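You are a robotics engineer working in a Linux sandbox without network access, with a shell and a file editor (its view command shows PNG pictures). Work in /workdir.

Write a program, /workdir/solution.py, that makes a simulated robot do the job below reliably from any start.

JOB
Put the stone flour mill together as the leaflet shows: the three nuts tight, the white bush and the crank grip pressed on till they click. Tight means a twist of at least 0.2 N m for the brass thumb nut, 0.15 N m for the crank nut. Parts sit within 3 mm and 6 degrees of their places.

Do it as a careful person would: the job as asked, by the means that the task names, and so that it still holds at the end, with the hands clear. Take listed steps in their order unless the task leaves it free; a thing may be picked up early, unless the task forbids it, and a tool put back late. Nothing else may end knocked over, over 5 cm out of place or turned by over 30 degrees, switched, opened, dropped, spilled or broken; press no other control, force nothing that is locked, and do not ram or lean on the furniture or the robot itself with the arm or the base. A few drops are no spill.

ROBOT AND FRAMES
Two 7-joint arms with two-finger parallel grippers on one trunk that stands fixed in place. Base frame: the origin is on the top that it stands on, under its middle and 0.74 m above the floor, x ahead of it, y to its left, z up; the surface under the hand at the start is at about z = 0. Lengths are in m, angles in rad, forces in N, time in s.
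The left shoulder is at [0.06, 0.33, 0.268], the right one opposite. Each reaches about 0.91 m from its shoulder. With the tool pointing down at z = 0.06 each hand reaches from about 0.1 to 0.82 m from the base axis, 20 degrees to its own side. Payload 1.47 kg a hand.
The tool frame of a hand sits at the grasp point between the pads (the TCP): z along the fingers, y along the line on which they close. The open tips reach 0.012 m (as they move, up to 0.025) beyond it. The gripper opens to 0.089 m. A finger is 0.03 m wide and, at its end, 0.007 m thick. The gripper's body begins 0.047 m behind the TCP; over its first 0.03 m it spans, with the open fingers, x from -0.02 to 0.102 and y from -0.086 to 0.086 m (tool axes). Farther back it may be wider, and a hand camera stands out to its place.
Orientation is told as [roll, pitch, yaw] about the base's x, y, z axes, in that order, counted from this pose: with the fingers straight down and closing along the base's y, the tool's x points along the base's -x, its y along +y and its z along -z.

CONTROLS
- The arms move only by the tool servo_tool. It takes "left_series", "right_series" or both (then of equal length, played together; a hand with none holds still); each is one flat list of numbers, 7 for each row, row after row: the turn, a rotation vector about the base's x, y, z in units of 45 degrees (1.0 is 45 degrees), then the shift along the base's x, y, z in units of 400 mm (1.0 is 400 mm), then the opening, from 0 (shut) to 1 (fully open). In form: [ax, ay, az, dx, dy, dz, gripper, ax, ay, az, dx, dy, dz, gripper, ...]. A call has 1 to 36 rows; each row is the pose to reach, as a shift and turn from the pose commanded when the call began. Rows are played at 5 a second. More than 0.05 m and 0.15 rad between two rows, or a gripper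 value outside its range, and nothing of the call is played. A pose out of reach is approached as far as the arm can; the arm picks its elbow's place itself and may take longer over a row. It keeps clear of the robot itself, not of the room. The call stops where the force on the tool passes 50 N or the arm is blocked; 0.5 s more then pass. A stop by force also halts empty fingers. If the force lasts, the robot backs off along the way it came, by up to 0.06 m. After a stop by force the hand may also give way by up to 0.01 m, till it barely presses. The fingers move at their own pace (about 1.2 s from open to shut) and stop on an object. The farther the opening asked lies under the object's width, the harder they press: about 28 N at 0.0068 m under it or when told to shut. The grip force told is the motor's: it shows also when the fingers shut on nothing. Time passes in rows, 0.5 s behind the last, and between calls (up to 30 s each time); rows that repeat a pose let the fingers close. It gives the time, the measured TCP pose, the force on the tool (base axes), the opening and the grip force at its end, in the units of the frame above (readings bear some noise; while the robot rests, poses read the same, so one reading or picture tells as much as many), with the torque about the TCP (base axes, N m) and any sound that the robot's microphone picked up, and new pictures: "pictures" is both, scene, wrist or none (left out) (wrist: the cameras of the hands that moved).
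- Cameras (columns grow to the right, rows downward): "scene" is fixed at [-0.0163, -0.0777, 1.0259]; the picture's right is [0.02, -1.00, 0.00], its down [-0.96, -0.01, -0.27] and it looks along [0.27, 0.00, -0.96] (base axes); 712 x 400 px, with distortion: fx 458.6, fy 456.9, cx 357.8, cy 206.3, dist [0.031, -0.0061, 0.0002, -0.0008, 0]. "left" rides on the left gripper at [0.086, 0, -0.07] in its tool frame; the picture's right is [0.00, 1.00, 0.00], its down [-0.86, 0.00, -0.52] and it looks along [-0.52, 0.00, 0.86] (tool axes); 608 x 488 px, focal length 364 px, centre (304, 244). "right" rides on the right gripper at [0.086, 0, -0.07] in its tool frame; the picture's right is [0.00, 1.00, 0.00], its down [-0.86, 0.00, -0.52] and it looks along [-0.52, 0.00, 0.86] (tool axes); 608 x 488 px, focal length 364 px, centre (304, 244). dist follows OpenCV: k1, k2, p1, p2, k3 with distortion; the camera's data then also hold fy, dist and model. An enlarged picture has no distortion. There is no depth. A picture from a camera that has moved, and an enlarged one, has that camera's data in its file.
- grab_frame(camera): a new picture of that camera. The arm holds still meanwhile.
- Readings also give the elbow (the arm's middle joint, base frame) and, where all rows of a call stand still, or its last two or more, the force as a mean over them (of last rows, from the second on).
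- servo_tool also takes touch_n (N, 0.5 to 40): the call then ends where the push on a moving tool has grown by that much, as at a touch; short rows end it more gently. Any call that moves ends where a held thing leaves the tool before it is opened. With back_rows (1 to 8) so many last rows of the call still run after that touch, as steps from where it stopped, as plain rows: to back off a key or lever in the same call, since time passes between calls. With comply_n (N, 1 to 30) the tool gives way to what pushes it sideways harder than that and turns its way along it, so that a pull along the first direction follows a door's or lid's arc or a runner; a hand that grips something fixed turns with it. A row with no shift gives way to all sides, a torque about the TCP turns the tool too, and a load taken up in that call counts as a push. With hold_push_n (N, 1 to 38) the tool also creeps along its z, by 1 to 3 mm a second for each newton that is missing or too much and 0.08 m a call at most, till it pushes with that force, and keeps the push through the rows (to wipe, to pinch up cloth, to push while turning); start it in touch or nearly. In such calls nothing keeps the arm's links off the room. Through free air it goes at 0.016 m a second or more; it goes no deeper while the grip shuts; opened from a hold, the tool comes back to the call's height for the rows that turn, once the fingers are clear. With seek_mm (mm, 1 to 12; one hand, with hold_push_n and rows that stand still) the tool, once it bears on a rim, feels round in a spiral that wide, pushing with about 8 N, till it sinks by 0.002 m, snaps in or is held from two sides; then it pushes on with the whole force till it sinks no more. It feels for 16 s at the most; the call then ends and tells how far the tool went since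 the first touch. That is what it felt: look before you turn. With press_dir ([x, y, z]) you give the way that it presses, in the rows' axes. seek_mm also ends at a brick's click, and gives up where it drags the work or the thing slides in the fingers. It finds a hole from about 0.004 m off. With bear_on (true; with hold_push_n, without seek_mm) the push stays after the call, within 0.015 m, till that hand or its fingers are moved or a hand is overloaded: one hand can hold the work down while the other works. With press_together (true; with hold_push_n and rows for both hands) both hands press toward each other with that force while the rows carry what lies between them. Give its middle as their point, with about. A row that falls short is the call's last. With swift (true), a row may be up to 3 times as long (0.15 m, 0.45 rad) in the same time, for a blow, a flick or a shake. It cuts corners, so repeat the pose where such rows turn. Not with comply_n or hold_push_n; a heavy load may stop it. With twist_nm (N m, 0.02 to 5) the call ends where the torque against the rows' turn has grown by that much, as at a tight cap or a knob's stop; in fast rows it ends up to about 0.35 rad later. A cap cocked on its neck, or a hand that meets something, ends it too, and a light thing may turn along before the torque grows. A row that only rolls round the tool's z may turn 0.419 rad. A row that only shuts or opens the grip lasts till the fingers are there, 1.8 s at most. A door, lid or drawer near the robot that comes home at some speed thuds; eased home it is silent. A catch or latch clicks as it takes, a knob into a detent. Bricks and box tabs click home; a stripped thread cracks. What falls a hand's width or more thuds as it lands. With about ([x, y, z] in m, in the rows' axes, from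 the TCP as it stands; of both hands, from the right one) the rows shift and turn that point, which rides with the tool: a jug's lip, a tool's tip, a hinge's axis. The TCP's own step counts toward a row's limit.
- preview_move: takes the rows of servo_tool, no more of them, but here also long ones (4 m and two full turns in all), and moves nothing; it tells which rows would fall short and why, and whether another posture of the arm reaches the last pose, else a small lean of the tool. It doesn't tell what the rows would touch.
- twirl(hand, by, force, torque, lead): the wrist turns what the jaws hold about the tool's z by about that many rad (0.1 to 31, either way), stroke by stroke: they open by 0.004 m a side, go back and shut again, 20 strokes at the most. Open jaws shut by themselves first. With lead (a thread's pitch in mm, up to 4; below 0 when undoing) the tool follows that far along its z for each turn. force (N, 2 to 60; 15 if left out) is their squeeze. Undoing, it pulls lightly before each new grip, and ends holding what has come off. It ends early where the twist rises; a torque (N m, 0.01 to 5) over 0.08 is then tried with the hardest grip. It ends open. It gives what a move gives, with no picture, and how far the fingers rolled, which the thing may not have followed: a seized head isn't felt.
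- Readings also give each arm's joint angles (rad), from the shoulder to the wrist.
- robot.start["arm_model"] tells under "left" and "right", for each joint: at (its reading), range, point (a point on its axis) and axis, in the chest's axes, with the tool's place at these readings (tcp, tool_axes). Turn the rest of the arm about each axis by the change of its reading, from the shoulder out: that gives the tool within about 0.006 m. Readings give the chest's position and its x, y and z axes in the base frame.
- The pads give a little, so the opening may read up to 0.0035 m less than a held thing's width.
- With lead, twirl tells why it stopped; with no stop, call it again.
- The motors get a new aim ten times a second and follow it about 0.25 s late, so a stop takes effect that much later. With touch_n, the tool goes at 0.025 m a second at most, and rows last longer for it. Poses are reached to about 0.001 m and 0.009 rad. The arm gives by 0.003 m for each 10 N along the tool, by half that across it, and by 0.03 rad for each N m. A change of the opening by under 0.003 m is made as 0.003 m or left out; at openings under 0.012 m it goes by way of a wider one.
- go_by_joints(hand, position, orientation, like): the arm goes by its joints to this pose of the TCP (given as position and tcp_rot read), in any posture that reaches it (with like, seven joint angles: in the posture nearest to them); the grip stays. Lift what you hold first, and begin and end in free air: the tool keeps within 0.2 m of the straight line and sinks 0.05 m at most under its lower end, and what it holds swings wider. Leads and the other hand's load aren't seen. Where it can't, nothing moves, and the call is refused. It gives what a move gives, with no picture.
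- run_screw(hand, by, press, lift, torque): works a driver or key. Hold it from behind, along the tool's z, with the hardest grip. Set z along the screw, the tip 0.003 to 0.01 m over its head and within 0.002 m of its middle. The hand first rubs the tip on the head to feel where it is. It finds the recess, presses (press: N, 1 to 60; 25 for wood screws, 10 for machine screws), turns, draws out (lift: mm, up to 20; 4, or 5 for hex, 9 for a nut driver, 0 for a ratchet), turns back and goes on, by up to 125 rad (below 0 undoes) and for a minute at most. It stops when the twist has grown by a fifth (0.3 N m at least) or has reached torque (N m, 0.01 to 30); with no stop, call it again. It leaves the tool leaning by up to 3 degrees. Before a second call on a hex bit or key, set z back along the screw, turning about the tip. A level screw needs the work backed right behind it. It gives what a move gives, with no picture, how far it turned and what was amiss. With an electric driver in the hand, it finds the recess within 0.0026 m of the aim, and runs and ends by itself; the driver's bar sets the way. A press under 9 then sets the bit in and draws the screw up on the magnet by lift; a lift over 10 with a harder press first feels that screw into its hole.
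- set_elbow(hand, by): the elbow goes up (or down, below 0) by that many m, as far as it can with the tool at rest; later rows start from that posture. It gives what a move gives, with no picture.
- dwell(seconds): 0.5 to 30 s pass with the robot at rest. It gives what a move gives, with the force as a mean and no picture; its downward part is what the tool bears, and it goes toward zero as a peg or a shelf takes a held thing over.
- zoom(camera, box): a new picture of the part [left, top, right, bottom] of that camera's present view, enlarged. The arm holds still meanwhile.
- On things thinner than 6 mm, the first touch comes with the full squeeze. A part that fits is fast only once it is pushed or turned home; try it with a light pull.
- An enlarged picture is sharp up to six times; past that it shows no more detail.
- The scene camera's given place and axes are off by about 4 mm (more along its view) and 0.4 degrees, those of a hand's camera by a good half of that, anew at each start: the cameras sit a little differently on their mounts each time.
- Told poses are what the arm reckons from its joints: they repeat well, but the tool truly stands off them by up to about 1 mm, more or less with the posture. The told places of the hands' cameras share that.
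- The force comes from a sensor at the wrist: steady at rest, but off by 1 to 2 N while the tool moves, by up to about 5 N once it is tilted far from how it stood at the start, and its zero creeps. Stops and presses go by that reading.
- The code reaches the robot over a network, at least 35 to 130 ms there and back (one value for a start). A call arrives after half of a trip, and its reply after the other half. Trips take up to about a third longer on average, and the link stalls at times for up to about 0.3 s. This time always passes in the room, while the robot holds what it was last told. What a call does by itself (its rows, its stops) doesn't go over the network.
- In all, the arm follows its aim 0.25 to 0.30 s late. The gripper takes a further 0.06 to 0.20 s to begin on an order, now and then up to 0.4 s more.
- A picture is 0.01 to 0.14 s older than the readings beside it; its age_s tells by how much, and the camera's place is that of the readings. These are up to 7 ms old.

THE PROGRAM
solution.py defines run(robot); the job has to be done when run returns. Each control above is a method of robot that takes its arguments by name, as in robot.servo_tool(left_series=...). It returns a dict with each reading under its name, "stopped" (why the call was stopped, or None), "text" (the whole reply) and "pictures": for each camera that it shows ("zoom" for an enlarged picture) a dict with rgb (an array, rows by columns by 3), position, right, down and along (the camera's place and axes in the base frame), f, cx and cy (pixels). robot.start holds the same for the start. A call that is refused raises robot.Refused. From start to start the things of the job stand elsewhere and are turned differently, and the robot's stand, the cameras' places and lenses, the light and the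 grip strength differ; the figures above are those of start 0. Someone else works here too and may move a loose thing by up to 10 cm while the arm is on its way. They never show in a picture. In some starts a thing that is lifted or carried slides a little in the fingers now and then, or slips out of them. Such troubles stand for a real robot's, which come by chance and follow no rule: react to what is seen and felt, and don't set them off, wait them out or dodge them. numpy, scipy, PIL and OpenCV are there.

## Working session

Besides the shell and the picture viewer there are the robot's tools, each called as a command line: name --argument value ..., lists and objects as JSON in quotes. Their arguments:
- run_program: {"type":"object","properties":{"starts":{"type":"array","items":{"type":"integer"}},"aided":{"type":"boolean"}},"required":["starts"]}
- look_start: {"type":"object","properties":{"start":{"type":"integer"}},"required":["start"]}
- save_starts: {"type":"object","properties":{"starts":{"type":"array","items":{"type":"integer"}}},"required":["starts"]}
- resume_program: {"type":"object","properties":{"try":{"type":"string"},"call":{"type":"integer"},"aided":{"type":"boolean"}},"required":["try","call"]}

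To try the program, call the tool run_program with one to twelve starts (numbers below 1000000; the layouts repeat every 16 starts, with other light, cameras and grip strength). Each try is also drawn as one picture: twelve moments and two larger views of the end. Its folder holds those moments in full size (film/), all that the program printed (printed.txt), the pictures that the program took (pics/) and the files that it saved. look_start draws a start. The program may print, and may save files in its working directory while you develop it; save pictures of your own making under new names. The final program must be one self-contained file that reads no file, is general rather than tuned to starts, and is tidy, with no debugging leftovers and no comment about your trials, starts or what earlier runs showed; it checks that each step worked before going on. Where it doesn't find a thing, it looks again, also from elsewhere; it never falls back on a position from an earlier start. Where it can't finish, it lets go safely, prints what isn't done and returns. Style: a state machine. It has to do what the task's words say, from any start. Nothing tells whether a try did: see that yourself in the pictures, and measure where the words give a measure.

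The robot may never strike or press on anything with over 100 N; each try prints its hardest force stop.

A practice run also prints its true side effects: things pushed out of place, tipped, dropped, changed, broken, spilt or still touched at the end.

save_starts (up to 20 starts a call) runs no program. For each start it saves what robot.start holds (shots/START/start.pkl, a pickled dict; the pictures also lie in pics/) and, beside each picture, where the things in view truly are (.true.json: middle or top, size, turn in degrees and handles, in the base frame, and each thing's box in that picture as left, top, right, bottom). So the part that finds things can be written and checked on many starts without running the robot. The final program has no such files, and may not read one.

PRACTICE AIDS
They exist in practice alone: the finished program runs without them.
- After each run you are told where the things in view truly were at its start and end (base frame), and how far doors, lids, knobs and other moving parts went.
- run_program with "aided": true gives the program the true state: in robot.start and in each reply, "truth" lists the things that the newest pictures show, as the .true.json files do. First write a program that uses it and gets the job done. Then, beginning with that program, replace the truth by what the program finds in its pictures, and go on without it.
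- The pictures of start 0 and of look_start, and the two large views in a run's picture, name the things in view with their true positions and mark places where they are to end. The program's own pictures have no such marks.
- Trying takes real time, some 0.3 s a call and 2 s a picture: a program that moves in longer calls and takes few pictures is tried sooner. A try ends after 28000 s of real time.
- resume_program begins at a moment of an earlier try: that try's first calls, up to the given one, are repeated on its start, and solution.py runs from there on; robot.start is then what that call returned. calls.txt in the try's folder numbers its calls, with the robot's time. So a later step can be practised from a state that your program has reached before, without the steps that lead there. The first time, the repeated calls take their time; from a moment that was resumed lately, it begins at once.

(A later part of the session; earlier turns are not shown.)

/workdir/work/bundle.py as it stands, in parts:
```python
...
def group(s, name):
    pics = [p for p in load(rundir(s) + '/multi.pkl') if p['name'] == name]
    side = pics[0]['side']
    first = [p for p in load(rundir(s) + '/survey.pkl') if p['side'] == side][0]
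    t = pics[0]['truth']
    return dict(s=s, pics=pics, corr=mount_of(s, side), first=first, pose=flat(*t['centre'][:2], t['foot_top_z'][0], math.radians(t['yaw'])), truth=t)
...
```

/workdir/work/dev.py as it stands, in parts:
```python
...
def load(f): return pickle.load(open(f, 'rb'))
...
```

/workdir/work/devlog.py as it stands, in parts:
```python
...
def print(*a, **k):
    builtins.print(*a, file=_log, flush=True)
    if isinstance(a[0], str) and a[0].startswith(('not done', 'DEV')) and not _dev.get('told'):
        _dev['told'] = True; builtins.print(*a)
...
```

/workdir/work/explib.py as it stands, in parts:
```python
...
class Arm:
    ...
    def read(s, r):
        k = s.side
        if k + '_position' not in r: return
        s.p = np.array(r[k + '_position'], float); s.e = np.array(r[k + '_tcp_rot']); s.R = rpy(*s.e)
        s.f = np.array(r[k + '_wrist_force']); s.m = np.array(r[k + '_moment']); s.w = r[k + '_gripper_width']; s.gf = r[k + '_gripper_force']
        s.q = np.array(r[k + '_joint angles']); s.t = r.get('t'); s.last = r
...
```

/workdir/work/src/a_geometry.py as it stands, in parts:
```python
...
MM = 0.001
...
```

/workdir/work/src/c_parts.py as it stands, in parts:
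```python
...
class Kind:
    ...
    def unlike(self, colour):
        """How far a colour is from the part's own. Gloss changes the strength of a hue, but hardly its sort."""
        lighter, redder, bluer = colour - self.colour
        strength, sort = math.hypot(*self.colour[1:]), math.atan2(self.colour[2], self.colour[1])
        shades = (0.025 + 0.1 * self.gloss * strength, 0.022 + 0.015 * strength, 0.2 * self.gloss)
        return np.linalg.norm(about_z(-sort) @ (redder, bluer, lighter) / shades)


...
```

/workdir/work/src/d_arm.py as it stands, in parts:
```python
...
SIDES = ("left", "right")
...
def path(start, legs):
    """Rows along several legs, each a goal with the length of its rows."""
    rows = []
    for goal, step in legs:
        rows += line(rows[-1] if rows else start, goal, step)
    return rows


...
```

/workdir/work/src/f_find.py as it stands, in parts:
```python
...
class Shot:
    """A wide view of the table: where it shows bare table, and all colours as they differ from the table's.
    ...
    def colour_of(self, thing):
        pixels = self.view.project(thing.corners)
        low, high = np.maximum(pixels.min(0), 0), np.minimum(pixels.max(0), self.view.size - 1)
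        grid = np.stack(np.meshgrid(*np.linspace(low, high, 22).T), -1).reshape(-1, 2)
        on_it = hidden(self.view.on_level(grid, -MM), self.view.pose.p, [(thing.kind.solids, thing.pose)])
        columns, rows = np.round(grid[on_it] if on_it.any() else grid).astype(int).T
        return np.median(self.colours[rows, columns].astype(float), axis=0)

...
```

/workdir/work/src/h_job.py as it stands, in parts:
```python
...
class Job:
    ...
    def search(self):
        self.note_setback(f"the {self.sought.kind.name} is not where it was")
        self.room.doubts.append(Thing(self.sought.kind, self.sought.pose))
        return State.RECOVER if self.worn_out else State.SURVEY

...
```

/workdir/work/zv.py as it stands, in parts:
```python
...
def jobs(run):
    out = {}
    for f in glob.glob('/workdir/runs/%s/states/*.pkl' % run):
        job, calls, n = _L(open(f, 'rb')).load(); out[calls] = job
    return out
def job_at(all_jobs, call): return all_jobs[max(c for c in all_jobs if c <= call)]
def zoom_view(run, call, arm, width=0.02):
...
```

```bash
cd /workdir/work; cat slips.py; cat devlog.py; python3 slips.py 2>&1 | tail -70
```

```text
import re, glob, sys, numpy as np
num = lambda s: np.array(s.split(), float)
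for f in sorted(sum((glob.glob('/workdir/runs/%s_start*/log.txt' % r) for r in sys.argv[1:]), [])):
    L = open(f).read().split('\n'); jam = False
    for i, l in enumerate(L):
        if l.startswith('GRASP'): jam = False
        if 'it stuck' in l: jam = True
        if l.startswith('ALIGN'):
            fits = []
            for k in L[i + 1:i + 6]:
                m = re.match(r'\s+fit (\d+) (.{12}) d \[(.*?)\] turn \[(.*?)\] share (\S+)', k)
                if m and m[2].strip() != 'base': fits.append(m)
                elif m or not k.startswith(' '): break
            if not fits: continue
            m = max(fits, key=lambda m: float(m[5])); d, t = num(m[3]), num(m[4])
            ray = np.array([-0.72, 0, 0.69]); perp = d @ (0.69, 0, 0.72)
            if abs(perp) > 0.6 or np.abs(t).max() > 2.5 or abs(d @ ray) > 2:
                nxt = next((k for k in L[i:] if k.startswith('    -- ') or 'askew' in k), '')
                print(f.split('/')[3], m[1], m[2], 'JAM' if jam else '   ', 'perp %.1f ray %.1f' % (perp, d @ ray), 'turn', t, m[5], len(fits), '|', re.sub(r'\s+', ' ', nxt)[:34])
# ---- development harness: overlays, call counting, checkpoints
import os, glob, pickle, time, sys
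np.set_printoptions(precision=2, suppress=True, linewidth=200)
os.makedirs('fits', exist_ok=True); os.makedirs('states', exist_ok=True)
_T0, _LIMIT, _SURVEYS = time.time(), 5400, 10
import builtins
_log = open('log.txt', 'a')
def print(*a, **k):
    builtins.print(*a, file=_log, flush=True)
    if isinstance(a[0], str) and a[0].startswith(('not done', 'DEV')) and not _dev.get('told'):
        _dev['told'] = True; builtins.print(*a)
_dev = dict(n=0, calls=0, t=0.0, key=None)
def snap(view, tag, solids=None, pose=None, bodies=(), guess=None):
    im = view.rgb[:, :, ::-1].copy()
    if solids is not None:
        step = max(0.7e-3, 4 * view.grain(pose.p))
        for u, v in contour(solids, pose, view, step, bodies)[1]:
            im[int(round(v)), int(round(u))] = im[int(round(v)), int(round(u)) - 1] = (0, 0, 255)
    _dev['n'] += 1
    name = '%03d_%s' % (_dev['n'], tag.replace(' ', '_'))
    cv2.putText(im, name, (4, 18), 0, 0.6, (0, 255, 255), 2)
    cv2.imwrite('fits/%s.jpg' % name, im, [cv2.IMWRITE_JPEG_QUALITY, 93])
_fit_model = fit_model
def fit_model(solids, pose, views, freedom, bodies=()):
    fit = _fit_model(solids, pose, views, freedom, bodies)
    kinds = [k for k in globals().values() if isinstance(k, Kind) and any(s in k.solids for s in solids)]
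    if kinds and _dev.get('snaps', True):
        snap(views[0], kinds[0].name, solids, fit.pose, bodies)
        m = kinds[0].middle
        print('    fit %03d %-12s d %s turn %s share %.2f n %d' % (_dev['n'], kinds[0].name, (fit.pose(m) - pose(m)) @ freedom.axes / MM, np.degrees(turn_of(fit.pose.R @ pose.R.T) @ freedom.axes).round(1), fit.share, fit.count))
    return fit
class Counted:
    def __init__(self, robot):
        self._robot, self.start, self.Refused = robot, robot.start, robot.Refused
    def __getattr__(self, name):
        def call(**kw):
            _dev['calls'] += 1
            try:
                reply = getattr(self._robot, name)(**kw)
            except self.Refused as e:
                _dev['calls'] -= 1
                print('REFUSED', name, {k: np.array(v) for k, v in kw.items() if 'series' not in k}, _dev.get(kw.get('hand')), str(e)[:300]); raise
            odd = {k: v for k, v in reply.items() if k not in ('truth', 'text', 'pictures', 'stopped', 't', 'head pan, tilt', 'chest position', 'chest axes') and 'joints allow' not in k and 'times; it has' not in k and 'mean force' not in k and 'touch' not in k and 'as much as was asked' not in str(v)
                   and k.split('_', 1)[-1] not in ('position', 'tcp_rot', 'wrist_force', 'moment', 'gripper_width', 'gripper_force', 'joint angles', 'elbow')}
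            if odd and name not in ('zoom', 'preview_move', 'grab_frame'): print('    !! call', _dev['calls'], name, str(odd)[:330])
            if 't' in reply and 'left_position' in reply:
                _dev['t'], _dev['key'] = reply['t'], _key(reply)
                for s in SIDES: _dev[s] = np.array(reply[s + '_joint angles'])
            return reply
        return call
def _key(reply):
    return '%.2f_%.3f' % (reply['t'], sum(reply['left_joint angles']) + 2 * sum(reply['right_joint angles']))
class _Saver(pickle.Pickler):
    def persistent_id(self, obj):
        if isinstance(obj, Counted): return 'robot'
        if isinstance(obj, Step) and obj in LEAFLET: return 'step:%d' % LEAFLET.index(obj)
        if isinstance(obj, Kind) or (isinstance(obj, type) and obj.__module__ == Pose.__module__):
            for name, value in globals().items():
                if value is obj: return 'global:' + name
class _Loader(pickle.Unpickler):
    def persistent_load(self, key):
        if key == 'robot': return self.robot
        return LEAFLET[int(key[5:])] if key.startswith('step:') else globals()[key[7:]]
def checkpoint(job, tag=''):
    if _dev['key']:
        with open('states/%s.pkl' % _dev['key'], 'wb') as f: _Saver(f).dump((job, _dev['calls'], _dev['n']))
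        print('[call %d t %.0f] %s' % (_dev['calls'], _dev['t'], tag))
def restored(robot):
    if robot.start.get('t', 0) > 0:
        paths = sorted(glob.glob('/workdir/runs/*_%s/states/*.pkl' % os.getcwd().split('_')[-1]), reverse=True)
        here = np.array(_key(robot.start).split('_'), float)
        path = min(paths, key=lambda p: round(np.abs(np.array(os.path.basename(p)[:-4].split('_'), float) - here) @ (1, 20), 1))
        print('here', here)
        with open(path, 'rb') as f:
            loader = _Loader(f); loader.robot = robot
            job, _dev['calls'], _dev['n'] = loader.load()
        print('restored', path)
        return job

def _trace(name):
    method = getattr(Job, name)
    def traced(self):
        if name in ('choose',): checkpoint(self)
        t0 = time.process_time(); _dev['snaps'] = name != 'survey'
        print('%s  [call %d t %.0f real %.0f]' % (name.upper(), _dev['calls'], _dev['t'], time.time() - _T0), flush=True)
        if time.time() - _T0 > _LIMIT or (name == 'survey' and self.surveys >= _SURVEYS): print('DEV STOP'); return None
        try:
            nxt = method(self)
        finally:
            dt = time.process_time() - t0
            if dt > 1.5: print('    cpu %.1f' % dt)
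        e = self.errand
        if name == 'survey':
            for t in self.room.loose + [t for t in self.room.things if t.kind is BASE]: print('    thing %-12s' % t.kind.name, t.middle / MM, 'yaw %.0f lean %.2f' % (math.degrees(t.pose.yaw), t.pose.lean))
        if name == 'choose' and nxt is State.LOCATE:
            tool = e.thing.pose @ e.grasp
            print('  errand', e.thing.kind.name, e.arm.side, 'from', e.thing.middle / MM, 'to', 'SEAT' if e.step else e.goal.p / MM, 'ease %.2f' % e.ease, 'w %.1f' % (e.hold.width / MM),
                  'lean %.2f' % (math.pi - tool.lean), 'q7 %.1f %.1f' % (e.arm.posture(tool)[0][6], e.arm.posture(e.goal @ e.grasp)[0][6]))
        if name == 'grasp' and e.arm.load: print('    width %.1f' % (e.arm.width / MM), 'F', e.arm.force, 'grip', e.arm.reply[e.arm.side + '_gripper_force'], 'off', (e.arm.in_hand.p - e.grasp.inverse.p) / MM)
        if name == 'shut': print('    at', (self.room.base.pose.inverse @ self.room.fitted(DRAWER).pose).p / MM)
        if name == 'drag': print('    base', self.room.base.pose.p / MM, '%.1f' % math.degrees(self.room.base.pose.yaw))
        if name in ('insert', 'slide') and e.arm.load: print('    at', (self.room.base.pose.inverse @ e.arm.load.pose).p / MM, 'seat', self.step.at / MM, 'F', e.arm.force)
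        return nxt
    setattr(Job, name, traced)
for _s in State:
    if hasattr(Job, _s.name.lower()): _trace(_s.name.lower())
_twirl, _servo, _clamp = Arm.twirl, Arm.servo, Job.clamp_crank
def _traced_twirl(self, *a):
    r = _twirl(self, *a); print('    twirl z %.1f q7 %.2f' % (self.tool.p[2] / MM, self.joints[6]), 'F', self.force, self.reply['stopped']); return r
def _traced_servo(self, rows, **o):
    _servo(self, rows, **o)
    if o.get('touch_n') and sys._getframe(2).f_code.co_name in ('slide', 'shut', 'insert', 'go_on') or o.get('seek_mm') or sys._getframe(1).f_code.co_name == 'haul': print('    --', (self.tool.p - rows[-1].p) / MM, 'F', self.force, str(self.reply['stopped'])[:18], 'SEEK' if o.get('seek_mm') else '')
    if sys._getframe(1).f_code.co_name == 'lean': print('    lean', self.tool.p / MM, 'F', self.force)
    elif self.reply['stopped'] is None and (np.linalg.norm(self.tool.p - rows[-1].p) > 6 * MM or self.tool.angle_to(rows[-1]) > 0.04): print('    !! short', self.side, (self.tool.p - rows[-1].p) / MM, rows[-1].p, 'angle %.2f' % self.tool.angle_to(rows[-1]), self.joints)
def _traced_clamp(self, *a):
    r = _clamp(self, *a); arm = r[0]
    print('    clamp', arm.side, 'w %.1f' % (arm.width / MM), 'F', arm.force, 'grip', arm.reply[arm.side + '_gripper_force'], 'joints', arm.joints)
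    snap(arm.view_of(arm.picture()), 'clamp'); return r
Arm.twirl, Arm.servo, Job.clamp_crank = _traced_twirl, _traced_servo, _traced_clamp
_roll, _twice = Arm.roll, Job.sight_twice
def _traced_roll(self, angle, *a, **o):
    t0 = time.time(); r = _roll(self, angle, *a, **o)
    if o: print('    roll %.1f' % angle, r, 'z %.1f w %.1f q7 %.2f' % (self.tool.p[2] / MM, self.width / MM, self.joints[6]), 'F', self.force, 'M', np.array(self.reply[self.side + '_moment']), 't %.0f real %.0f' % (_dev['t'], time.time() - t0), self.reply['stopped'], flush=True)
    return r
def _traced_twice(self, arm, thing):
    p = thing.pose.p; _twice(self, arm, thing); print('    twice', (thing.pose.p - p) / MM, 'z %.1f' % (thing.pose.p[2] / MM))
Arm.roll, Job.sight_twice = _traced_roll, _traced_twice
def run(robot):
    robot = Counted(robot)
    job = restored(robot)
    job.run(State.CHOOSE) if job else Job(robot).run()
```

```bash
cd /workdir/work; cat > drops.py <<'E'
import re, glob, sys, collections
tot=collections.Counter()
for f in sorted(sum((glob.glob('/workdir/runs/%s_start*/log.txt' % r) for r in sys.argv[1:]), [])):
    L = open(f).read().split('\n'); state=kind=None; t0=0
    done = not any(l.startswith(('not done','DEV')) for l in L)
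    for i,l in enumerate(L):
        m=re.match(r'([A-Z_]+)  \[call (\d+) t (\d+)',l)
        if m:
            state=m[1]; t=int(m[3])
            if state=='GRASP': t0=t
        m=re.match(r'  errand (.*) (left|right) from (\[.*?\])',l)
        if m: kind=m[1]; frm=m[3]
        if 'left the tool' in l:
            nxt=next((k for k in L[i:] if k.startswith('  errand')),'')
            print(f.split('/')[3], kind, state, t-t0, re.sub(r'\s+',' ',l)[:36], '| from', frm, '|', re.sub(r'\s+',' ',nxt)[8:70], done)
            tot[state]+=1
print(tot)
E
python3 drops.py 035 036 037 038 | cut -c1-190
```

```text
035_start73 washer GRASP 0  !! call 519 servo_tool {'stopped in | from [132.27 175.29   2.4 ] | washer left from [129.87 177.01 2.4 ] to [120. 120. 0.] ease 1 True
035_start76 lid ALIGN 6  !! call 403 go_by_joints {'heard':  | from [ 391.43 -460.26    6.95] |  False
035_start77 brass nut GRASP 0  !! call 103 servo_tool {'stopped in | from [115.44  43.66   8.5 ] | lid left from [190.79 81.15 6.95] to [216. -72. 0.] ease 1.15  False
035_start78 bush PRESS 19  !! call 454 servo_tool {'stopped in | from [ 446.77 -116.7     7.95] |  False
035_start79 casing SET_DOWN 7  !! call 63 servo_tool {'stopped in  | from [211.99 134.25  26.5 ] | casing right from [222.64 118.59 26.5 ] to [344. 56. 0.] ease  False
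035_start81 brass nut SET_DOWN 6  !! call 61 servo_tool {'stopped in  | from [262.81  44.32   8.5 ] | bush left from [238.16 -42.1 7.95] to [ 232. -120. 0.] ease 1. True
035_start81 bridge GRASP 0  !! call 321 servo_tool {'stopped in | from [264.22 349.68   3.75] | bridge left from [263.62 350.21 3.75] to [280. 296. 0.] ease 1 True
035_start82 casing SET_DOWN 7  !! call 242 servo_tool {'stopped in | from [198.12 259.97  26.5 ] | casing right from [253.62 221.88 26.5 ] to SEAT ease 1.07 w 59 True
036_start5 None GRASP 0  !! call 367 servo_tool {'stopped in | from [344.47 201.54  18.75] | bush left [362.52 150.4 7.95] lean 0 > 0 SEAT ease 0.66 w 26.8 True
036_start9 None SET_DOWN 9  !! call 403 go_by_joints {'heard':  | from [344.47 201.54  18.75] |  False
037_start85 brass nut SET_DOWN 6  !! call 255 go_by_joints {'stopped  | from [ 191.27 -225.      8.5 ] | brass nut left from [209.16 -91.07 8.5 ] to SEAT ease 1.16 w 2 False
037_start87 drawer SET_DOWN 6  !! call 96 go_by_joints {'heard': ' | from [  79.79 -140.67   16.3 ] | drawer left from [ 81.18 -135.19 16.3 ] to [ 98.31 107.47 0. ] True
037_start87 runner stone ALIGN 7  !! call 240 servo_tool {'stopped in | from [345.14 138.86  10.  ] | runner stone left from [342.83 134.02 10. ] to SEAT ease 1.17  True
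037_start89 washer GRASP 0  !! call 484 servo_tool {'stopped in | from [132.62 174.91   2.4 ] | washer left from [144.31 183.01 2.4 ] to [120. 120. 0.] ease 1 True
037_start91 bush PRESS 19  !! call 497 servo_tool {'stopped in | from [ 388.25 -139.03    7.95] | crank right from [ 461.89 -134.35 12.65] to SEAT ease 1.09 w 1 True
038_start46 bed stone ALIGN 7  !! call 140 go_by_joints {'stopped  | from [151.24  56.06   8.  ] | bed stone left from [151.55 55.9 8. ] to SEAT ease 1.13 w 48.0 True
038_start46 lid ALIGN 7  !! call 446 servo_tool {'heard': 't | from [ 336.82 -461.92    6.95] | lid right from [ 335.33 -454.77 6.95] to SEAT ease 1.17 w 59.0 True
038_start47 pillar ALIGN 6  !! call 246 go_by_joints {'heard':  | from [ 294.54 -327.23   26.5 ] | pillar left from [ 276.98 -308.38 8.75] to [ 232. -136. 0.] ea False
038_start47 bridge INSERT 12  !! call 373 servo_tool {'stopped in | from [607.25 215.15   3.75] | bridge right from [175.2 142.39 3.75] to SEAT ease 0.98 w 59.0 False
038_start47 crank grip GRASP 0  !! call 760 servo_tool {'stopped in | from [344.91 151.59  18.75] | crank grip right from [343.51 134.19 11.83] to [344. 136. 0.]  False
038_start47 crank grip SET_DOWN 7  !! call 812 servo_tool {'stopped in | from [343.51 134.19  11.83] |  False
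038_start97 brass nut ALIGN 5  !! call 295 servo_tool {'stopped in | from [279.93 152.62   8.5 ] | brass nut right from [213.73 160.84 8.5 ] to [332.25 304.64 12 True
038_start97 brass nut SET_DOWN 7  !! call 345 go_by_joints {'stopped  | from [213.73 160.84   8.5 ] | brass nut right from [278. 230.95 8.5 ] to SEAT ease 1.17 w 25 True
038_start97 lid ALIGN 6  !! call 590 go_by_joints {'heard':  | from [ 424.86 -241.88    6.95] | lid left from [495.42 -83.02 6.95] to [ 456. -120. 0.] ease 0. True
038_start97 lid SET_DOWN 6  !! call 641 servo_tool {'stopped in | from [495.42 -83.02   6.95] | lid right from [ 464.77 -118.93 6.95] to SEAT ease 0.98 w 59.0 True
038_start99 runner stone ALIGN 7  !! call 172 go_by_joints {'stopped  | from [493.55 282.75  10.  ] | runner stone left from [494.22 282.09 10. ] to SEAT ease 1.17  False
Counter({'SET_DOWN': 9, 'ALIGN': 8, 'GRASP': 6, 'PRESS': 2, 'INSERT': 1})
```

```bash
cd /workdir/work; cat drylib.py; echo ------; cat dry2.py; echo ------; cat fake.py | head -70; cat dry.py
```

```text
from why import *
import sys, traceback
class Dry(Job):
    def sight(self, arm, thing, search, turns=()): return True
    def sight_twice(self, arm, thing): pass
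    def sight_crank(self, arm, thing): return True
    def identify(self, arm, thing): thing.stray = False
    def mind_load(self, arm): return True
    def measure(self, thing, guess, view, search): return Fit(guess, 1.0, 100)
    @staticmethod
    def measure_load(arm, view, guess, search=0.0): return Fit(guess, 1.0, 100)
    @staticmethod
    def run_down(arm, nut): arm.wind_to(0.0)
    def survey(self):
        if self.surveys: print('   RESURVEY'); self.setbacks[self.step] += 99; return State.LEAVE
        self.surveys = 1
        self.room.clutter, clutter = UNKNOWN_TABLE, self.room.clutter
        for arm in self.arms: self.photograph(arm)
        self.room.clutter = clutter
        return State.CHOOSE
    def choose(self):
        t0 = time.process_time(); r = super().choose(); e = self.errand; dt = time.process_time() - t0
        if r is State.SURVEY and VERBOSE:
            for thing in [t for t in self.room.loose if t.kind is self.step.kind]:
                sp = self.planner.spaces((thing,)); print('   thing at', thing.middle, 'axis', thing.pose.R[:, 2], 'base', self.room.base.pose.p)
                for p in self.planner.picks(thing, sp, True)[:8]:
                    t = thing.pose @ p.grasp
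                    print('     ', p.arm.side, 'lean %.2f ease %.2f' % (math.pi - t.lean, p.ease), why(sp[p.arm], t, hand_points(p.hold.opening)))
        if r is State.LOCATE:
            tool = e.thing.pose @ e.grasp
            if not e.step or e.ease < 0.5 or dt > 5:
                print('  ', self.step.kind.name + ':', e.thing.kind.name, e.arm.side, 'from', e.thing.middle[:2].round(2), 'to', 'SEAT' if e.step else (e.goal.p[:2].round(2), round(math.degrees(e.goal.yaw))), 'ease %.2f' % e.ease, 'w %.0f' % (e.hold.width / MM), 'lean %.2f' % (math.pi - tool.lean), 'cpu %.0f' % dt, flush=True)
            if e.ease < 0.5 and VERBOSE:
                sp = Space(self.room, e.arm, (e.thing,))
                print('        pick ', why(sp, tool, hand_points(e.hold.opening)))
                print('        place', why(sp, e.goal.raised(0.01 if e.step else 0) @ e.grasp, hand_points(e.hold.opening)))
            self.trips += 1
        return r
    def insert(self):
        self.clicks_before = self.clicks; e = self.errand; e.arm.move(self.goal(self.step.onto) @ e.arm.in_hand.inverse); return State.CHECK
    def travel(self, arm, goal):
        try: super().travel(arm, goal)
        except Trouble:
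            print('   NO ROUTE', arm.side, arm.aim.p, '->', goal.p, 'load', arm.load and arm.load.kind.name, 'comfort %.2f' % Space(self.room, arm).comfort(goal), sys._getframe(1).f_code.co_name); raise
Arm.shots = lambda self, p: print('   shots', len(p)) if len(p) < 8 else None
Arm.close_view = lambda self, *a: None
Arm.twirl = lambda self, *a: True
def _lean(self, *a): self.clicks += 1
Arm.lean = _lean
def _shut_on(self, width): self.set_opening(width); self.clicks += 1
Arm.shut_on = _shut_on
VERBOSE = "-v" in sys.argv
_print = print
def print(*a, **k):
    if not (isinstance(a[0], str) and any(w in a[0] for w in (': in place', ': tight', ': shut', 'clicked home', 'not done'))): _print(*a, **k)
Job.note_setback.__globals__['print'] = print
------
"""Flips: each part in each guise at its place; counts trips till it can be fitted directly."""
from drylib import *
from dg import show
rng = np.random.default_rng(int(sys.argv[2]))
class Done(Exception): pass
class Flip(Dry):
    def choose(self):
        self.rounds[self.step] += 1
        if self.worn_out or self.rounds[self.step] > 8: raise Done('worn')
        t0 = time.process_time()
        self.errand = e = self.planner.toward(self.thing, spins(self.room.seat(self.step, BASE), self.step.period), self.step)
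        self.cpu = max(self.cpu, time.process_time() - t0)
        if not e:
            if VERBOSE: show(self, self.thing, 5)
            raise Done('NO WAY')
        if e.step: raise Done('ok')
        self.log.append('%s%s %.0f>%.0f e%.1f' % (e.arm.side[0], '' if e.thing is self.thing else '(' + e.thing.kind.name + ')', math.degrees(e.thing.pose.lean), math.degrees(e.rest.lean), e.ease))
        return State.LOCATE
for s in map(int, sys.argv[1].split(',')):
    for step in LEAFLET:
        if len(step.kind.leans) < 2 or step is LEAFLET[6] or step is LEAFLET[10]: continue
        rb = Kin(s); job = Flip(rb); job.room = room = saved_room(s, job.arms); job.planner = Planner(room); job.log = []; job.cpu = 0
        if not job.planner.workable(room.base.pose, 0.1): break
        for earlier in LEAFLET[:LEAFLET.index(step)]:
            t = next(t for t in room.loose if t.kind is earlier.kind); t.pose = room.base.pose @ Pose(earlier.at * (earlier.kind is not GRIP)); t.step = earlier
        thing = job.thing = next(t for t in room.loose if t.kind is step.kind); job.step = step
        lean = rng.choice(step.kind.leans[1:])
        for _ in range(50):
            at = thing.middle * (1, 1, 0) + rng.normal(size=3) * (0.03, 0.03, 0)
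            trial = Thing(thing.kind, resting(thing.kind, about_z(rng.uniform(0, TURN)) @ turned((0, lean, 0))).shifted(at))
            if clearance(trial.pose(part_points(trial.kind)), room.fixed + [c for t in room.things if t is not thing for c in t.columns] + [foot_of(a) for a in job.arms]) > 0.003: break
        thing.pose = trial.pose
        for a in job.arms: job.travel(a, a.parking)
        try: job.run(State.CHOOSE)
        except Done as d: print(s, '%-12s' % step.kind.name, at[:2].round(2), d, job.log, 'cpu %.0f' % job.cpu, flush=True)
------
from sv import *
class Kin:
    """Kinematic stand-in: plays rows perfectly."""
    class Refused(Exception): pass
    def __init__(self, s):
        self.start = start(s); self.state = dict(self.start); self.t = 0.0; self.calls = 0
        self.arms = {side: Arm(self, side) for side in SIDES}; self.widths = None; self.log = []
    def put(self, side, pose, width=None, joints=None):
        a = self.arms[side]; j, reach = a.posture(pose)
        if joints is not None: j = np.array(joints)
        elif abs(self.state[side + '_joint angles'][2]) > 0.01:
            j0 = np.array(self.state[side + '_joint angles'])
            def miss(q): t = a.frames(q)[0]; return np.r_[t.p - pose.p, turn_of(t.R @ pose.R.T), 0.003 * (q - j0)]
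            j = least_squares(miss, j0).x
        if joints is None and np.abs(j - self.state[side + '_joint angles'])[6] > 6: print('      ?? wind jump')
        if reach < 0 or abs(j[6]) > 3.0: print('      ?? limit', side, pose.p, j, reach)
        self.state[side + '_position'] = pose.p; self.state[side + '_tcp_rot'] = Rotation.from_matrix(pose.R @ DOWN).as_euler('xyz')
        self.state[side + '_joint angles'] = j
        if width is not None: self.state[side + '_gripper_width'] = width
    def reply(self, **more):
        self.calls += 1
        return {**self.state, 't': self.t, 'stopped': None, **more}
    def servo_tool(self, left_series=None, right_series=None, **o):
        side = 'left' if left_series else 'right'; rows = np.reshape(left_series or right_series, (-1, 7))
        pose = tool_of(self.state, side); last = rows[-1]
        prev = np.zeros(7)
        for r in rows:
            assert np.linalg.norm(r[3:6] - prev[3:6]) * 0.4 <= 0.0501, 'long row'
            prev = r
        self.t += 0.2 * len(rows) + 0.7; assert len(rows) <= 36
        self.put(side, Pose(pose.p + 0.4 * last[3:6], turned(last[:3] * math.pi / 4) @ pose.R), max(last[6] * OPEN, self.widths or 0))
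        return self.reply()
    def go_by_joints(self, hand, position, orientation, like):
        self.t += 1 + 1.0 * np.abs(np.array(like) - self.state[hand + '_joint angles']).max()
        self.put(hand, Pose(position, Rotation.from_euler('xyz', orientation).as_matrix() @ DOWN), joints=like)
        return self.reply()
    def grab_frame(self, camera): return self.reply(pictures=self.start['pictures'])
    def dwell(self, seconds): return self.reply()
from drylib import *
for s in map(int, sys.argv[1].split(',')):
    rb = Kin(s); job = Dry(rb); job.trips = 0; job.room = saved_room(s, job.arms); job.planner = Planner(job.room); t0 = time.time()
    print('layout', s)
    try: job.run()
    except Exception: traceback.print_exc(file=sys.stdout)
    print('   => finished', job.finished, 'trips', job.trips, 'sim %.0f calls %d cpu %.0f' % (rb.t, rb.calls, time.time() - t0), flush=True)
```

```bash
cd /workdir/work; cat t49.py; python3 t49.py CORK 038 2>&1 | cut -c1-200 | tail -50; ./lg 038_start103 0 110 150 | grep -v thing | head -70
```

```text
"""per insertion: tool-frame offsets at each stop"""
from zv import *
import sys
name = sys.argv[1]
for run in sorted(os.path.basename(p) for pat in sys.argv[2:] for p in glob.glob('/workdir/runs/%s_start*' % pat) if os.path.isdir(p)):
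    J = None; L = open('/workdir/runs/%s/log.txt' % run).read().split('\n'); kind = None
    for i, l in enumerate(L):
        m = re.match(r'  errand (.*) (left|right) from', l)
        if m: kind, side = m.groups()
        if l.startswith('INSERT') and kind == name:
            call = int(re.search(r'call (\d+)', l).group(1)); J = J or jobs(run); job = job_at(J, call); arm = job.arms[SIDES.index(side)]
            tool = zoom_view(run, call, arm)[1]; out = [re.sub(r'\s+', ' ', L[i - 1][4:])] if 'twice' in L[i - 1] else []
            for x in L[i + 1:i + 14]:
                if x[:1].isupper(): break
                if x.startswith('    --'):
                    d = np.array(x.split('[')[1].split(']')[0].split(), float); F = np.array(x.split('[')[2].split(']')[0].split(), float)
                    out.append('(%.1f %.1f z%.1f%s)' % (*(tool.R.T @ (d * (1, 1, 0)))[:2], d[2], ' S' * ('SEEK' in x)))
                elif 'stuck' in x or 'could not' in x: out.append('STUCK')
            out_ = unit((tool.p - arm.shoulder) * (1, 1, 0)) @ tool.R
            print(run[9:], side[0], 'out(%.1f %.1f)' % tuple(out_[:2]), *out)
SURVEY [call 0 t 0 real 0]
 cpu 22.4
 errand cork pad right from [121.33 -5.34 4. ] to [120. 88. 0.] ease 0.89 w 47.2 lean 0.40 q7 0.6 0.9
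 fit 001 cork pad d [0.1 0.02 0. ] yaw -0. share 0.68 n 426
GRASP [call 39 t 82 real 163]
 fit 002 cork pad d [-0.63 0.63 0. ] yaw -0. share 0.62 n 385
 fit 003 cork pad d [ 0.58 0.02 -0.92] yaw share 0.74 n 385
 width 47.2 F [-0.1 -0.1 -0.2] grip 27.0 off [-0.39 0.05 2.2 ]
SET_DOWN [call 43 t 88 real 170]
 fit 004 cork pad d [-0.04 -0.02 -0.04] yaw share 0.74 n 385
 fit 005 cork pad d [ 0.4 -0.89 0. ] yaw 0. share 0.68 n 429
 errand cork pad right from [120.4 87.11 4. ] to SEAT ease 1.11 w 47.2 lean 0.00 q7 -0.1 -0.2
 fit 006 cork pad d [0.45 0.64 0. ] yaw 0. share 0.58 n 461
GRASP [call 52 t 100 real 189]
 fit 007 cork pad d [-0.08 -0.41 0. ] yaw -0. share 0.63 n 458
 fit 008 cork pad d [ 0.87 -0.02 -1.06] yaw share 0.73 n 458
 width 48.0 F [ 0. -0.2 -0.3] grip 27.1 off [-0.56 0.08 0.19]
ALIGN [call 56 t 106 real 195]
 fit 009 cork pad d [ 0.67 -0. -0.73] yaw share 0.77 n 458
 fit 010 base d [-0.65 -0.69 0. ] yaw -0.4 share 0.74 n 621
INSERT [call 61 t 112 real 204]
 -- [ 0.83 1.03 26.8 ] F [ 1.6 1.9 -0.8] stopped in row 24 
 -- [-0.12 -0.21 27.7 ] F [0.3 0.5 0.5] stopped in row 6 ( 
 !! call 64 servo_tool {'stopped in row 3 (right hand)': 'it sank and bears again, or is held from two sides; the commanded pose is now the measured o
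 -- [-0.3 -0.4 -0.4] F [0.6 0.7 0.5] stopped in row 3 ( SEEK
 -- [-0.07 -0.04 27.39] F [0.1 0.1 0.4] stopped in row 6 ( 
 fit 011 cork pad d [ 0.44 0.06 -0.48] yaw share 0.21 n 453
 fit 012 cork pad d [-0.81 0.03 -2.97] yaw share 0.77 n 447
cork pad: it stuck 27 mm from its seat
 at [ 0.84 -0.68 130.89] seat [ 0. 0. 51.] F [ 0.1 -0.4 -0.3]
RECOVER [call 67 t 129 real 232]
SET_DOWN [call 68 t 130 real 233]
 fit 013 cork pad d [-0.07 -0.04 0.02] yaw share 0.79 n 447
 fit 014 cork pad d [ 0.74 -0.35 0. ] yaw 0. share 0.53 n 454
 errand cork pad right from [408.74 71.65 4. ] to SEAT ease 1.16 w 47.2 lean 0.00 q7 0.1 0.1
 fit 015 cork pad d [-0.1 0.53 0. ] yaw -0. share 0.60 n 461
 fit 016 cork pad d [-0.08 0.67 0. ] yaw -0. share 0.54 n 461
 errand cork pad right from [408.56 72.84 4. ] to SEAT ease 1.16 w 47.2 lean 0.00 q7 -0.7 -0.7
 fit 017 cork pad d [ 0.83 -1. 0. ] yaw 0. share 0.52 n 462
GRASP [call 82 t 148 real 259]
 fit 018 cork pad d [-0.01 -0.45 0. ] yaw -0. share 0.48 n 458
 fit 019 cork pad d [ 1.17 -0.18 -1.13] yaw share 0.61 n 458
 width 48.0 F [-0.1 -0.2 0. ] grip 27.8 off [-0.46 0.23 0.09]
ALIGN [call 86 t 154 real 265]
 fit 020 cork pad d [ 1.09 -0.04 -0.83] yaw share 0.79 n 457
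 fit 021 base d [-0.21 -0.06 0. ] yaw -0.2 share 0.84 n 585
INSERT [call 91 t 158 real 271]
 -- [ 0.54 1.24 26.8 ] F [-0.1 -0.4 0.8] stopped in row 24 
 -- [ 0.03 -0.05 27.6 ] F [0.4 0.1 0.6] stopped in row 7 ( 
 !! call 94 servo_tool {'stopped in row 3 (right hand)': 'it sank and bears again, or is held from two sides; the commanded pose is now the measured o
 -- [-0.2 -0.4 -0.3] F [0.6 0.4 0.7] stopped in row 3 ( SEEK
 -- [-0.07 -0.08 27.4 ] F [0.1 0. 0.7] stopped in row 6 ( 
 fit 022 cork pad d [ 0.07 -0.02 -0.26] yaw share 0.24 n 453
 fit 023 cork pad d [ 0.48 0. -3.72] yaw share 0.56 n 442
cork pad: it stuck 28 mm from its seat
 at [ 0.84 0.01 131.44] seat [ 0. 0. 51.] F [ 0.3 0. -0.3]
RECOVER [call 97 t 176 real 295]
SET_DOWN [call 98 t 177 real 296]
 fit 024 cork pad d [-0.4 -0.04 0.13] yaw share 0.78 n 439
 fit 025 cork pad d [0.85 0.05 0. ] yaw 0. share 0.55 n 429
 errand cork pad right from [408.85 72.05 4. ] to SEAT ease 1.16 w 47.2 lean 0.00 q7 0.1 0.1
 fit 026 cork pad d [-1.02 -0.1 0. ] yaw 0. share 0.47 n 461
 fit 027 cork pad d [ 0.5 -0.52 0. ] yaw -0. share 0.53 n 461
 errand cork pad right from [408.32 71.43 4. ] to SEAT ease 1.16 w 47.2 lean 0.00 q7 0.1 0.1
 fit 028 cork pad d [0.02 0.03 0. ] yaw 0. share 0.55 n 460
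```

```bash
cd /workdir/work; python3 t49.py "cork pad" 037 038 2>&1 | cut -c1-200 | tail -50; python3 t49.py "runner stone" 037 038 2>&1 | cut -c1-200 | grep ') ('
```

```text
84 r out(0.8 0.6) (0.5 -0.1 z32.0) (0.4 0.3 z32.2) (-1.3 0.0 z-28.7 S)
85 r out(0.2 1.0) (0.4 0.8 z3.9)
86 r out(0.7 -0.7) (-0.3 -0.5 z4.0)
87 r out(1.0 0.2) (0.1 0.5 z3.1) (0.1 0.5 z4.0)
88 r out(1.0 0.0) (0.0 -0.3 z3.9)
89 r out(1.0 -0.2) (0.4 0.3 z4.0)
90 l out(0.8 0.6) (0.3 0.0 z4.0)
91 r out(0.4 -0.9) (0.1 -0.0 z31.9) (0.1 -0.2 z31.2) (-0.9 0.4 z-28.1 S)
92 r out(1.0 -0.1) (0.5 -0.5 z4.0)
93 r out(1.0 0.3) (1.3 -0.2 z30.9) (0.1 0.0 z27.7) (-0.1 0.0 z27.7) (-0.7 0.1 z-2.1 S) (0.1 0.1 z25.5) STUCK
93 r out(1.0 0.3) (-0.0 0.6 z4.3) (-0.0 0.6 z6.0) (0.4 0.8 z12.1) (0.9 0.2 z0.2 S) (0.9 -0.9 z6.7) STUCK
93 r out(0.9 0.3) (0.3 -0.6 z5.5) (0.1 -0.4 z6.4) (-0.6 1.0 z-0.3 S) (0.0 0.1 z6.1) STUCK
93 r out(1.0 -0.2) (0.2 0.6 z2.9) (0.2 0.6 z3.8)
94 r out(0.9 0.5) (0.1 0.2 z4.1)
95 l out(0.9 0.3) (0.1 -0.0 z4.0)
100 r out(0.8 0.6) (0.7 0.6 z30.9) (0.2 -0.3 z3.1) STUCK
100 r out(1.0 -0.1) (0.7 -0.1 z2.5) (0.7 -0.1 z3.4)
101 l out(-0.0 -1.0) (-0.5 -0.0 z4.0)
102 r out(0.7 -0.7) (0.4 0.0 z31.1) (1.2 0.3 z3.0)
103 r out(1.0 0.2) (1.3 0.1 z26.8) (-0.2 0.0 z27.7) (-0.5 -0.0 z-0.4 S) (-0.1 -0.0 z27.4) STUCK
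103 r out(0.8 0.7) (1.3 0.4 z26.8) (-0.0 0.0 z27.6) (-0.4 -0.1 z-0.3 S) (-0.1 -0.1 z27.4) STUCK
103 r out(1.0 -0.1) (1.1 0.3 z28.7) (-0.4 0.1 z27.4) (-0.1 0.0 z27.4) (-0.4 0.2 z-0.1 S) (-0.1 0.1 z27.4) STUCK
103 r out(1.0 -0.1) (-0.0 -0.0 z30.8) (0.2 0.0 z30.8) (-1.6 -0.4 z-5.8 S) (0.1 -0.1 z24.7) STUCK
103 r out(0.8 0.7) (0.0 0.5 z31.2) (-0.2 0.0 z31.8) (-1.4 -0.5 z-7.3 S) (0.2 0.3 z3.5)
44 r out(1.0 -0.1) (0.9 -1.0 z3.6)
45 r out(0.2 1.0) (0.2 0.4 z3.6)
46 r out(0.7 0.7) (0.7 0.1 z3.0) (0.7 0.1 z3.9)
47 l out(0.9 0.3) (0.0 0.4 z2.6) (0.0 0.4 z3.5)
96 r out(0.1 1.0) (0.1 -0.2 z31.6) (0.1 0.2 z32.5) (-0.1 -0.8 z-29.0 S)
97 r out(1.0 -0.0) (0.4 -0.4 z3.9)
98 r out(0.9 -0.5) (0.3 -0.4 z3.1) (0.4 -0.5 z4.0)
99 r out(0.8 0.7) (0.5 0.2 z3.2) (0.5 0.2 z4.1)
85 r out(0.7 -0.7) (0.8 0.2 z7.8) (-0.0 0.2 z6.5) (0.1 -0.1 z6.4) (-1.6 0.9 z-4.1 S)
86 r out(0.7 -0.7) (-0.5 -0.0 z7.3) (0.1 0.1 z3.7)
87 l out(1.0 0.0) (0.5 -0.0 z3.8)
88 l out(1.0 -0.3) (0.0 -0.1 z3.6)
89 l out(1.0 0.0) (0.4 -0.3 z3.8)
90 r out(0.4 0.9) (-0.3 0.0 z7.1) (0.0 0.1 z7.3) (-0.6 -0.9 z-3.8 S)
91 r out(-0.2 1.0) (-0.1 0.1 z4.0)
92 l out(0.3 -0.9) (0.2 0.2 z7.7) (0.1 -0.1 z7.9) (-0.0 1.1 z-3.9 S)
93 l out(1.0 -0.0) (0.1 -0.1 z4.1)
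94 r out(0.5 0.9) (0.2 0.1 z4.0)
95 l out(0.9 0.4) (-0.2 -0.2 z7.9) (0.2 0.0 z8.2) (-0.1 -0.4 z-4.0 S)
100 l out(0.7 -0.7) (-0.7 -0.4 z3.5)
101 r out(0.9 -0.5) (1.3 0.0 z4.2)
102 r out(0.7 -0.7) (-0.1 0.1 z3.7)
103 r out(1.0 0.2) (-0.4 0.4 z3.2)
44 l out(0.3 -0.9) (-0.3 -0.1 z3.8)
45 l out(1.0 -0.2) (-0.1 -0.4 z3.9)
46 l out(1.0 -0.2) (0.5 -0.5 z3.9)
47 l out(0.9 0.3) (0.9 -0.2 z4.6)
96 r out(1.0 -0.1) (0.4 -0.2 z7.1) (0.2 -0.1 z7.1) (-1.1 0.7 z-3.8 S)
97 l out(-0.3 0.9) (0.0 0.2 z3.9)
98 l out(1.0 -0.1) (0.5 -0.2 z4.1)
99 l out(0.9 0.4) (0.2 0.1 z3.2)
```

```bash
cd /workdir/work; python3 - <<'E'
import re,glob,collections,numpy as np,json
D=collections.defaultdict(list); W=collections.defaultdict(list)
for f in glob.glob('/workdir/runs/03[78]_start*/log.txt'):
    L=open(f).read().split('\n')
    for i,l in enumerate(L):
        m=re.match(r'  errand (.*) (left|right) from.* to (SEAT)?.* lean (\S+)',l)
        if m: kind=m[1]; seat=m[3]
        if l.startswith('GRASP') and seat and i+3<len(L) and L[i+2].startswith('    fit') and L[i+3].startswith('    width'):
            d=np.array(L[i+2].split('[')[1].split(']')[0].split(),float); D[kind].append(d); W[kind].append(float(L[i+3].split()[1]))
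for k,v in D.items(): v=np.array(v); print('%-13s'%k,len(v),'mean',v.mean(0).round(2),'sd',v.std(0).round(2),'width',np.median(W[k]))
f=sorted(glob.glob('/workdir/shots/0/pics/*scene.true.json'))[0]
T=json.load(open(f))
for t in (T if isinstance(T,list) else T.get('things',T)):
    if any(w in str(t) for w in ('cork','stone','mill base')): print(t)
E
```

```text
cork pad      30 mean [ 0.48 -0.   -0.52] sd [0.4  0.07 0.39] width 47.650000000000006
drawer        24 mean [-0.12 -0.    0.09] sd [0.26 0.05 0.26] width 57.6
spring        26 mean [-0.3  -0.    0.39] sd [0.85 0.05 0.9 ] width 13.9
bed stone     24 mean [ 0.32 -0.   -0.3 ] sd [0.21 0.06 0.22] width 47.6
runner stone  25 mean [ 0.43 -0.01 -0.44] sd [0.41 0.04 0.39] width 47.6
pillar        47 mean [ 0.57  0.01 -0.66] sd [0.46 0.05 0.48] width 17.7
casing        23 mean [ 0.08  0.01 -0.07] sd [0.21 0.05 0.18] width 59.8
bridge        24 mean [-0.01 -0.   -0.01] sd [0.2  0.06 0.26] width 58.8
brass nut     48 mean [ 0.39  0.03 -0.53] sd [0.41 0.07 0.47] width 25.65
hopper        22 mean [ 0.23  0.   -0.27] sd [0.25 0.09 0.26] width 59.75
shaft         22 mean [-0.32 -0.    0.58] sd [0.52 0.08 0.57] width 14.0
lid           24 mean [ 0.28  0.   -0.33] sd [0.31 0.07 0.36] width 59.6
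bush          22 mean [ 0.52  0.01 -0.65] sd [0.33 0.05 0.43] width 26.8
crank         22 mean [ 0.02  0.   -0.1 ] sd [0.24 0.03 0.31] width 14.0
washer        22 mean [ 0.85 -0.   -0.97] sd [0.51 0.04 0.55] width 21.95
crank nut     23 mean [ 0.01 -0.01 -0.08] sd [0.36 0.11 0.37] width 27.9
crank grip    20 mean [ 0.48  0.   -0.53] sd [0.44 0.06 0.54] width 24.6
{'name': 'mill base', 'centre': [0.313, 0.021, 0.06], 'size': [0.144, 0.09, 0.119], 'yaw': 7.0, 'tilt': 0, 'foot_top_z': [0.0, 0.119], 'box': [296, 145, 340, 218]}
{'name': 'cork pad', 'centre': [0.133, 0.039, 0.004], 'size': [0.047, 0.047, 0.008], 'yaw': 16.0, 'tilt': 0, 'foot_top_z': [0.0, 0.008], 'box': [296, 252, 318, 274]}
{'name': 'bed stone', 'centre': [0.173, 0.271, 0.008], 'size': [0.047, 0.047, 0.016], 'yaw': -176.0, 'tilt': 0, 'foot_top_z': [0.0, 0.016], 'box': [192, 232, 216, 254]}
{'name': 'stone spring', 'centre': [0.182, 0.167, 0.008], 'size': [0.013, 0.013, 0.016], 'yaw': 134.0, 'tilt': 0, 'foot_top_z': [0.0, 0.017], 'box': [247, 236, 255, 244]}
{'name': 'runner stone', 'centre': [0.103, 0.164, 0.01], 'size': [0.047, 0.047, 0.02], 'yaw': -118.0, 'tilt': 0, 'foot_top_z': [0.0, 0.02], 'box': [237, 264, 261, 287]}
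{'name': 'stone casing', 'centre': [0.588, 0.067, 0.026], 'size': [0.059, 0.059, 0.053], 'yaw': -161.0, 'tilt': 0, 'foot_top_z': [0.0, 0.053], 'box': [290, 60, 317, 94]}
```

```bash
cd /workdir/work; cat sv.py | head -30; cat > t51.py <<'E'
"""colour of parts in the close views of LOCATE"""
from zv import *
import sys
U=collections.defaultdict(list)
for run in sorted(os.path.basename(p) for pat in sys.argv[1:] for p in glob.glob('/workdir/runs/%s_start*' % pat) if os.path.isdir(p)):
    J = jobs(run); L = open('/workdir/runs/%s/log.txt' % run).read().split('\n')
    for i, l in enumerate(L):
        m = re.match(r'  errand (.*) (left|right) from (\[.*?\])', l)
        if m: kind, side, at = m[1], m[2], np.array(m[3][1:-1].split(), float) * MM
        if l.startswith('GRASP'):
            call = int(re.search(r'call (\d+)', l).group(1)); job = job_at(J, call); arm = job.arms[SIDES.index(side)]
            thing = min((t for t in job.room.things if t.kind.name == kind), key=lambda t: np.linalg.norm(t.middle - at))
            view, tool = zoom_view(run, call, arm, 0.06)
            u = thing.kind.unlike(Shot(view, arm.grey).colour_of(thing)); U[kind].append(u)
            if u > 2.5: print(run, call, kind, '%.1f' % u, 'lean %.1f' % thing.pose.lean, Shot(view, arm.grey).colour_of(thing).round(2))
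for k, v in U.items(): print('%-12s' % k, len(v), np.percentile(v, [50, 90, 100]).round(1))
E
python3 t51.py 038 2>&1 | tail -60
```

```text
from dev import *
from bundle import rundir
def mounts(s):
    fn = f'/workdir/work/cache/mounts{s}.pkl'
    if not os.path.exists(fn):
        os.makedirs('/workdir/work/cache', exist_ok=True)
        pics = load(rundir(s) + '/survey.pkl')
        m = {side: camera_mount([p for p in pics if p['side'] == side]) for side in SIDES}
        pickle.dump({k: (v.p, v.R) for k, v in m.items()}, open(fn, 'wb'))
    return {k: Pose(*v) for k, v in load(fn).items()}
def survey_views(s):
    m = mounts(s)
    return [View(p, Pose(*p['tool']) @ m[p['side']], [(fingers(p['w']), Pose(*p['tool']))]) for p in load(rundir(s) + '/survey.pkl') if p['side'] != 'scene']
def truths(s):
    out = []
    for f in glob.glob(f'/workdir/shots/{s}/pics/*.true.json'):
        for t in json.load(open(f))['things']:
            if not any(t['name'] == o['name'] and t['centre'] == o['centre'] for o in out): out.append(t)
    return out
def survey_shots(s):
    vs = survey_views(s)
    greys = [table_grey(vs[k::2]) for k in (0, 1)]
    return [Shot(v, greys[i % 2]) for i, v in enumerate(vs)]
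class FakeRobot:
    def __init__(self, s): self.start = start(s)
NAMES = {'mill base': BASE, 'flour drawer': DRAWER, 'cork pad': CORK, 'bed stone': BED, 'stone spring': SPRING, 'runner stone': RUNNER, 'stone casing': CASING, 'mill pillar': PILLAR, 'mill bridge': BRIDGE,
         'grain hopper': HOPPER, 'hopper lid': LID, 'drive shaft': SHAFT, 'mill crank': CRANK, 'crank washer': WASHER, 'brass thumb nut': NUT, 'shaft bush': BUSH, 'crank nut': CRANK_NUT, 'crank grip': GRIP}
def survey_shots(s):
    vs = survey_views(s); rb = FakeRobot(s); arms = [Arm(rb, side) for side in SIDES]
    greys = [table_grey(vs[k::2]) for k in (0, 1)]
038_start100 407 shaft 4.3 lean 0.0 [-0.36  0.07 -0.07]
038_start101 403 shaft 2.9 lean 0.0 [-0.33  0.05 -0.05]
038_start102 349 shaft 3.4 lean 0.0 [-0.32  0.05 -0.06]
038_start103 606 shaft 3.1 lean 0.0 [-0.26  0.05 -0.05]
038_start44 349 shaft 3.6 lean 0.0 [-0.26  0.06 -0.06]
038_start45 436 shaft 3.1 lean 0.0 [-0.27  0.05 -0.05]
038_start45 472 bush 2.8 lean 0.0 [-0.2   0.03 -0.04]
038_start46 424 shaft 2.8 lean 0.0 [-0.2   0.05 -0.05]
038_start47 558 shaft 3.3 lean 0.0 [-0.22  0.05 -0.05]
038_start96 415 shaft 3.4 lean 0.0 [-0.31  0.06 -0.05]
038_start97 565 shaft 3.9 lean 0.0 [-0.27  0.07 -0.06]
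038_start98 411 shaft 2.8 lean 0.0 [-0.19  0.05 -0.05]
038_start99 427 shaft 2.9 lean 0.0 [-0.19  0.05 -0.05]
038_start99 588 washer 8.2 lean 0.0 [-0.64 -0.19 -0.04]
038_start99 594 washer 8.8 lean 0.0 [-0.58 -0.21 -0.04]
038_start99 600 washer 8.8 lean 0.0 [-0.6  -0.2  -0.04]
038_start99 606 washer 8.8 lean 0.0 [-0.65 -0.2  -0.04]
038_start99 612 washer 8.7 lean 0.0 [-0.59 -0.2  -0.04]
038_start99 618 washer 8.7 lean 0.0 [-0.65 -0.2  -0.04]
038_start99 624 washer 8.7 lean 0.0 [-0.54 -0.2  -0.04]
038_start99 630 washer 8.7 lean 0.0 [-0.65 -0.2  -0.04]
cork pad     20 [1.  1.5 1.7]
washer       22 [1.4 8.8 8.8]
drawer       16 [1.3 1.8 1.8]
spring       15 [0.8 1.2 1.4]
bed stone    18 [1.3 1.6 1.8]
runner stone 16 [1.3 1.8 2. ]
pillar       34 [1.1 1.4 1.7]
casing       16 [0.9 1.3 1.4]
bridge       15 [0.7 1.3 1.6]
brass nut    36 [0.7 1.2 1.8]
hopper       13 [1.1 1.4 1.5]
shaft        12 [3.2 3.9 4.3]
lid          20 [0.5 0.8 0.9]
bush         16 [1.1 1.8 2.8]
crank        14 [0.8 1.2 1.2]
crank nut    13 [0.5 1.3 1.7]
crank grip   27 [0.7 1.2 1.3]
base         4 [0.5 0.8 0.9]
```

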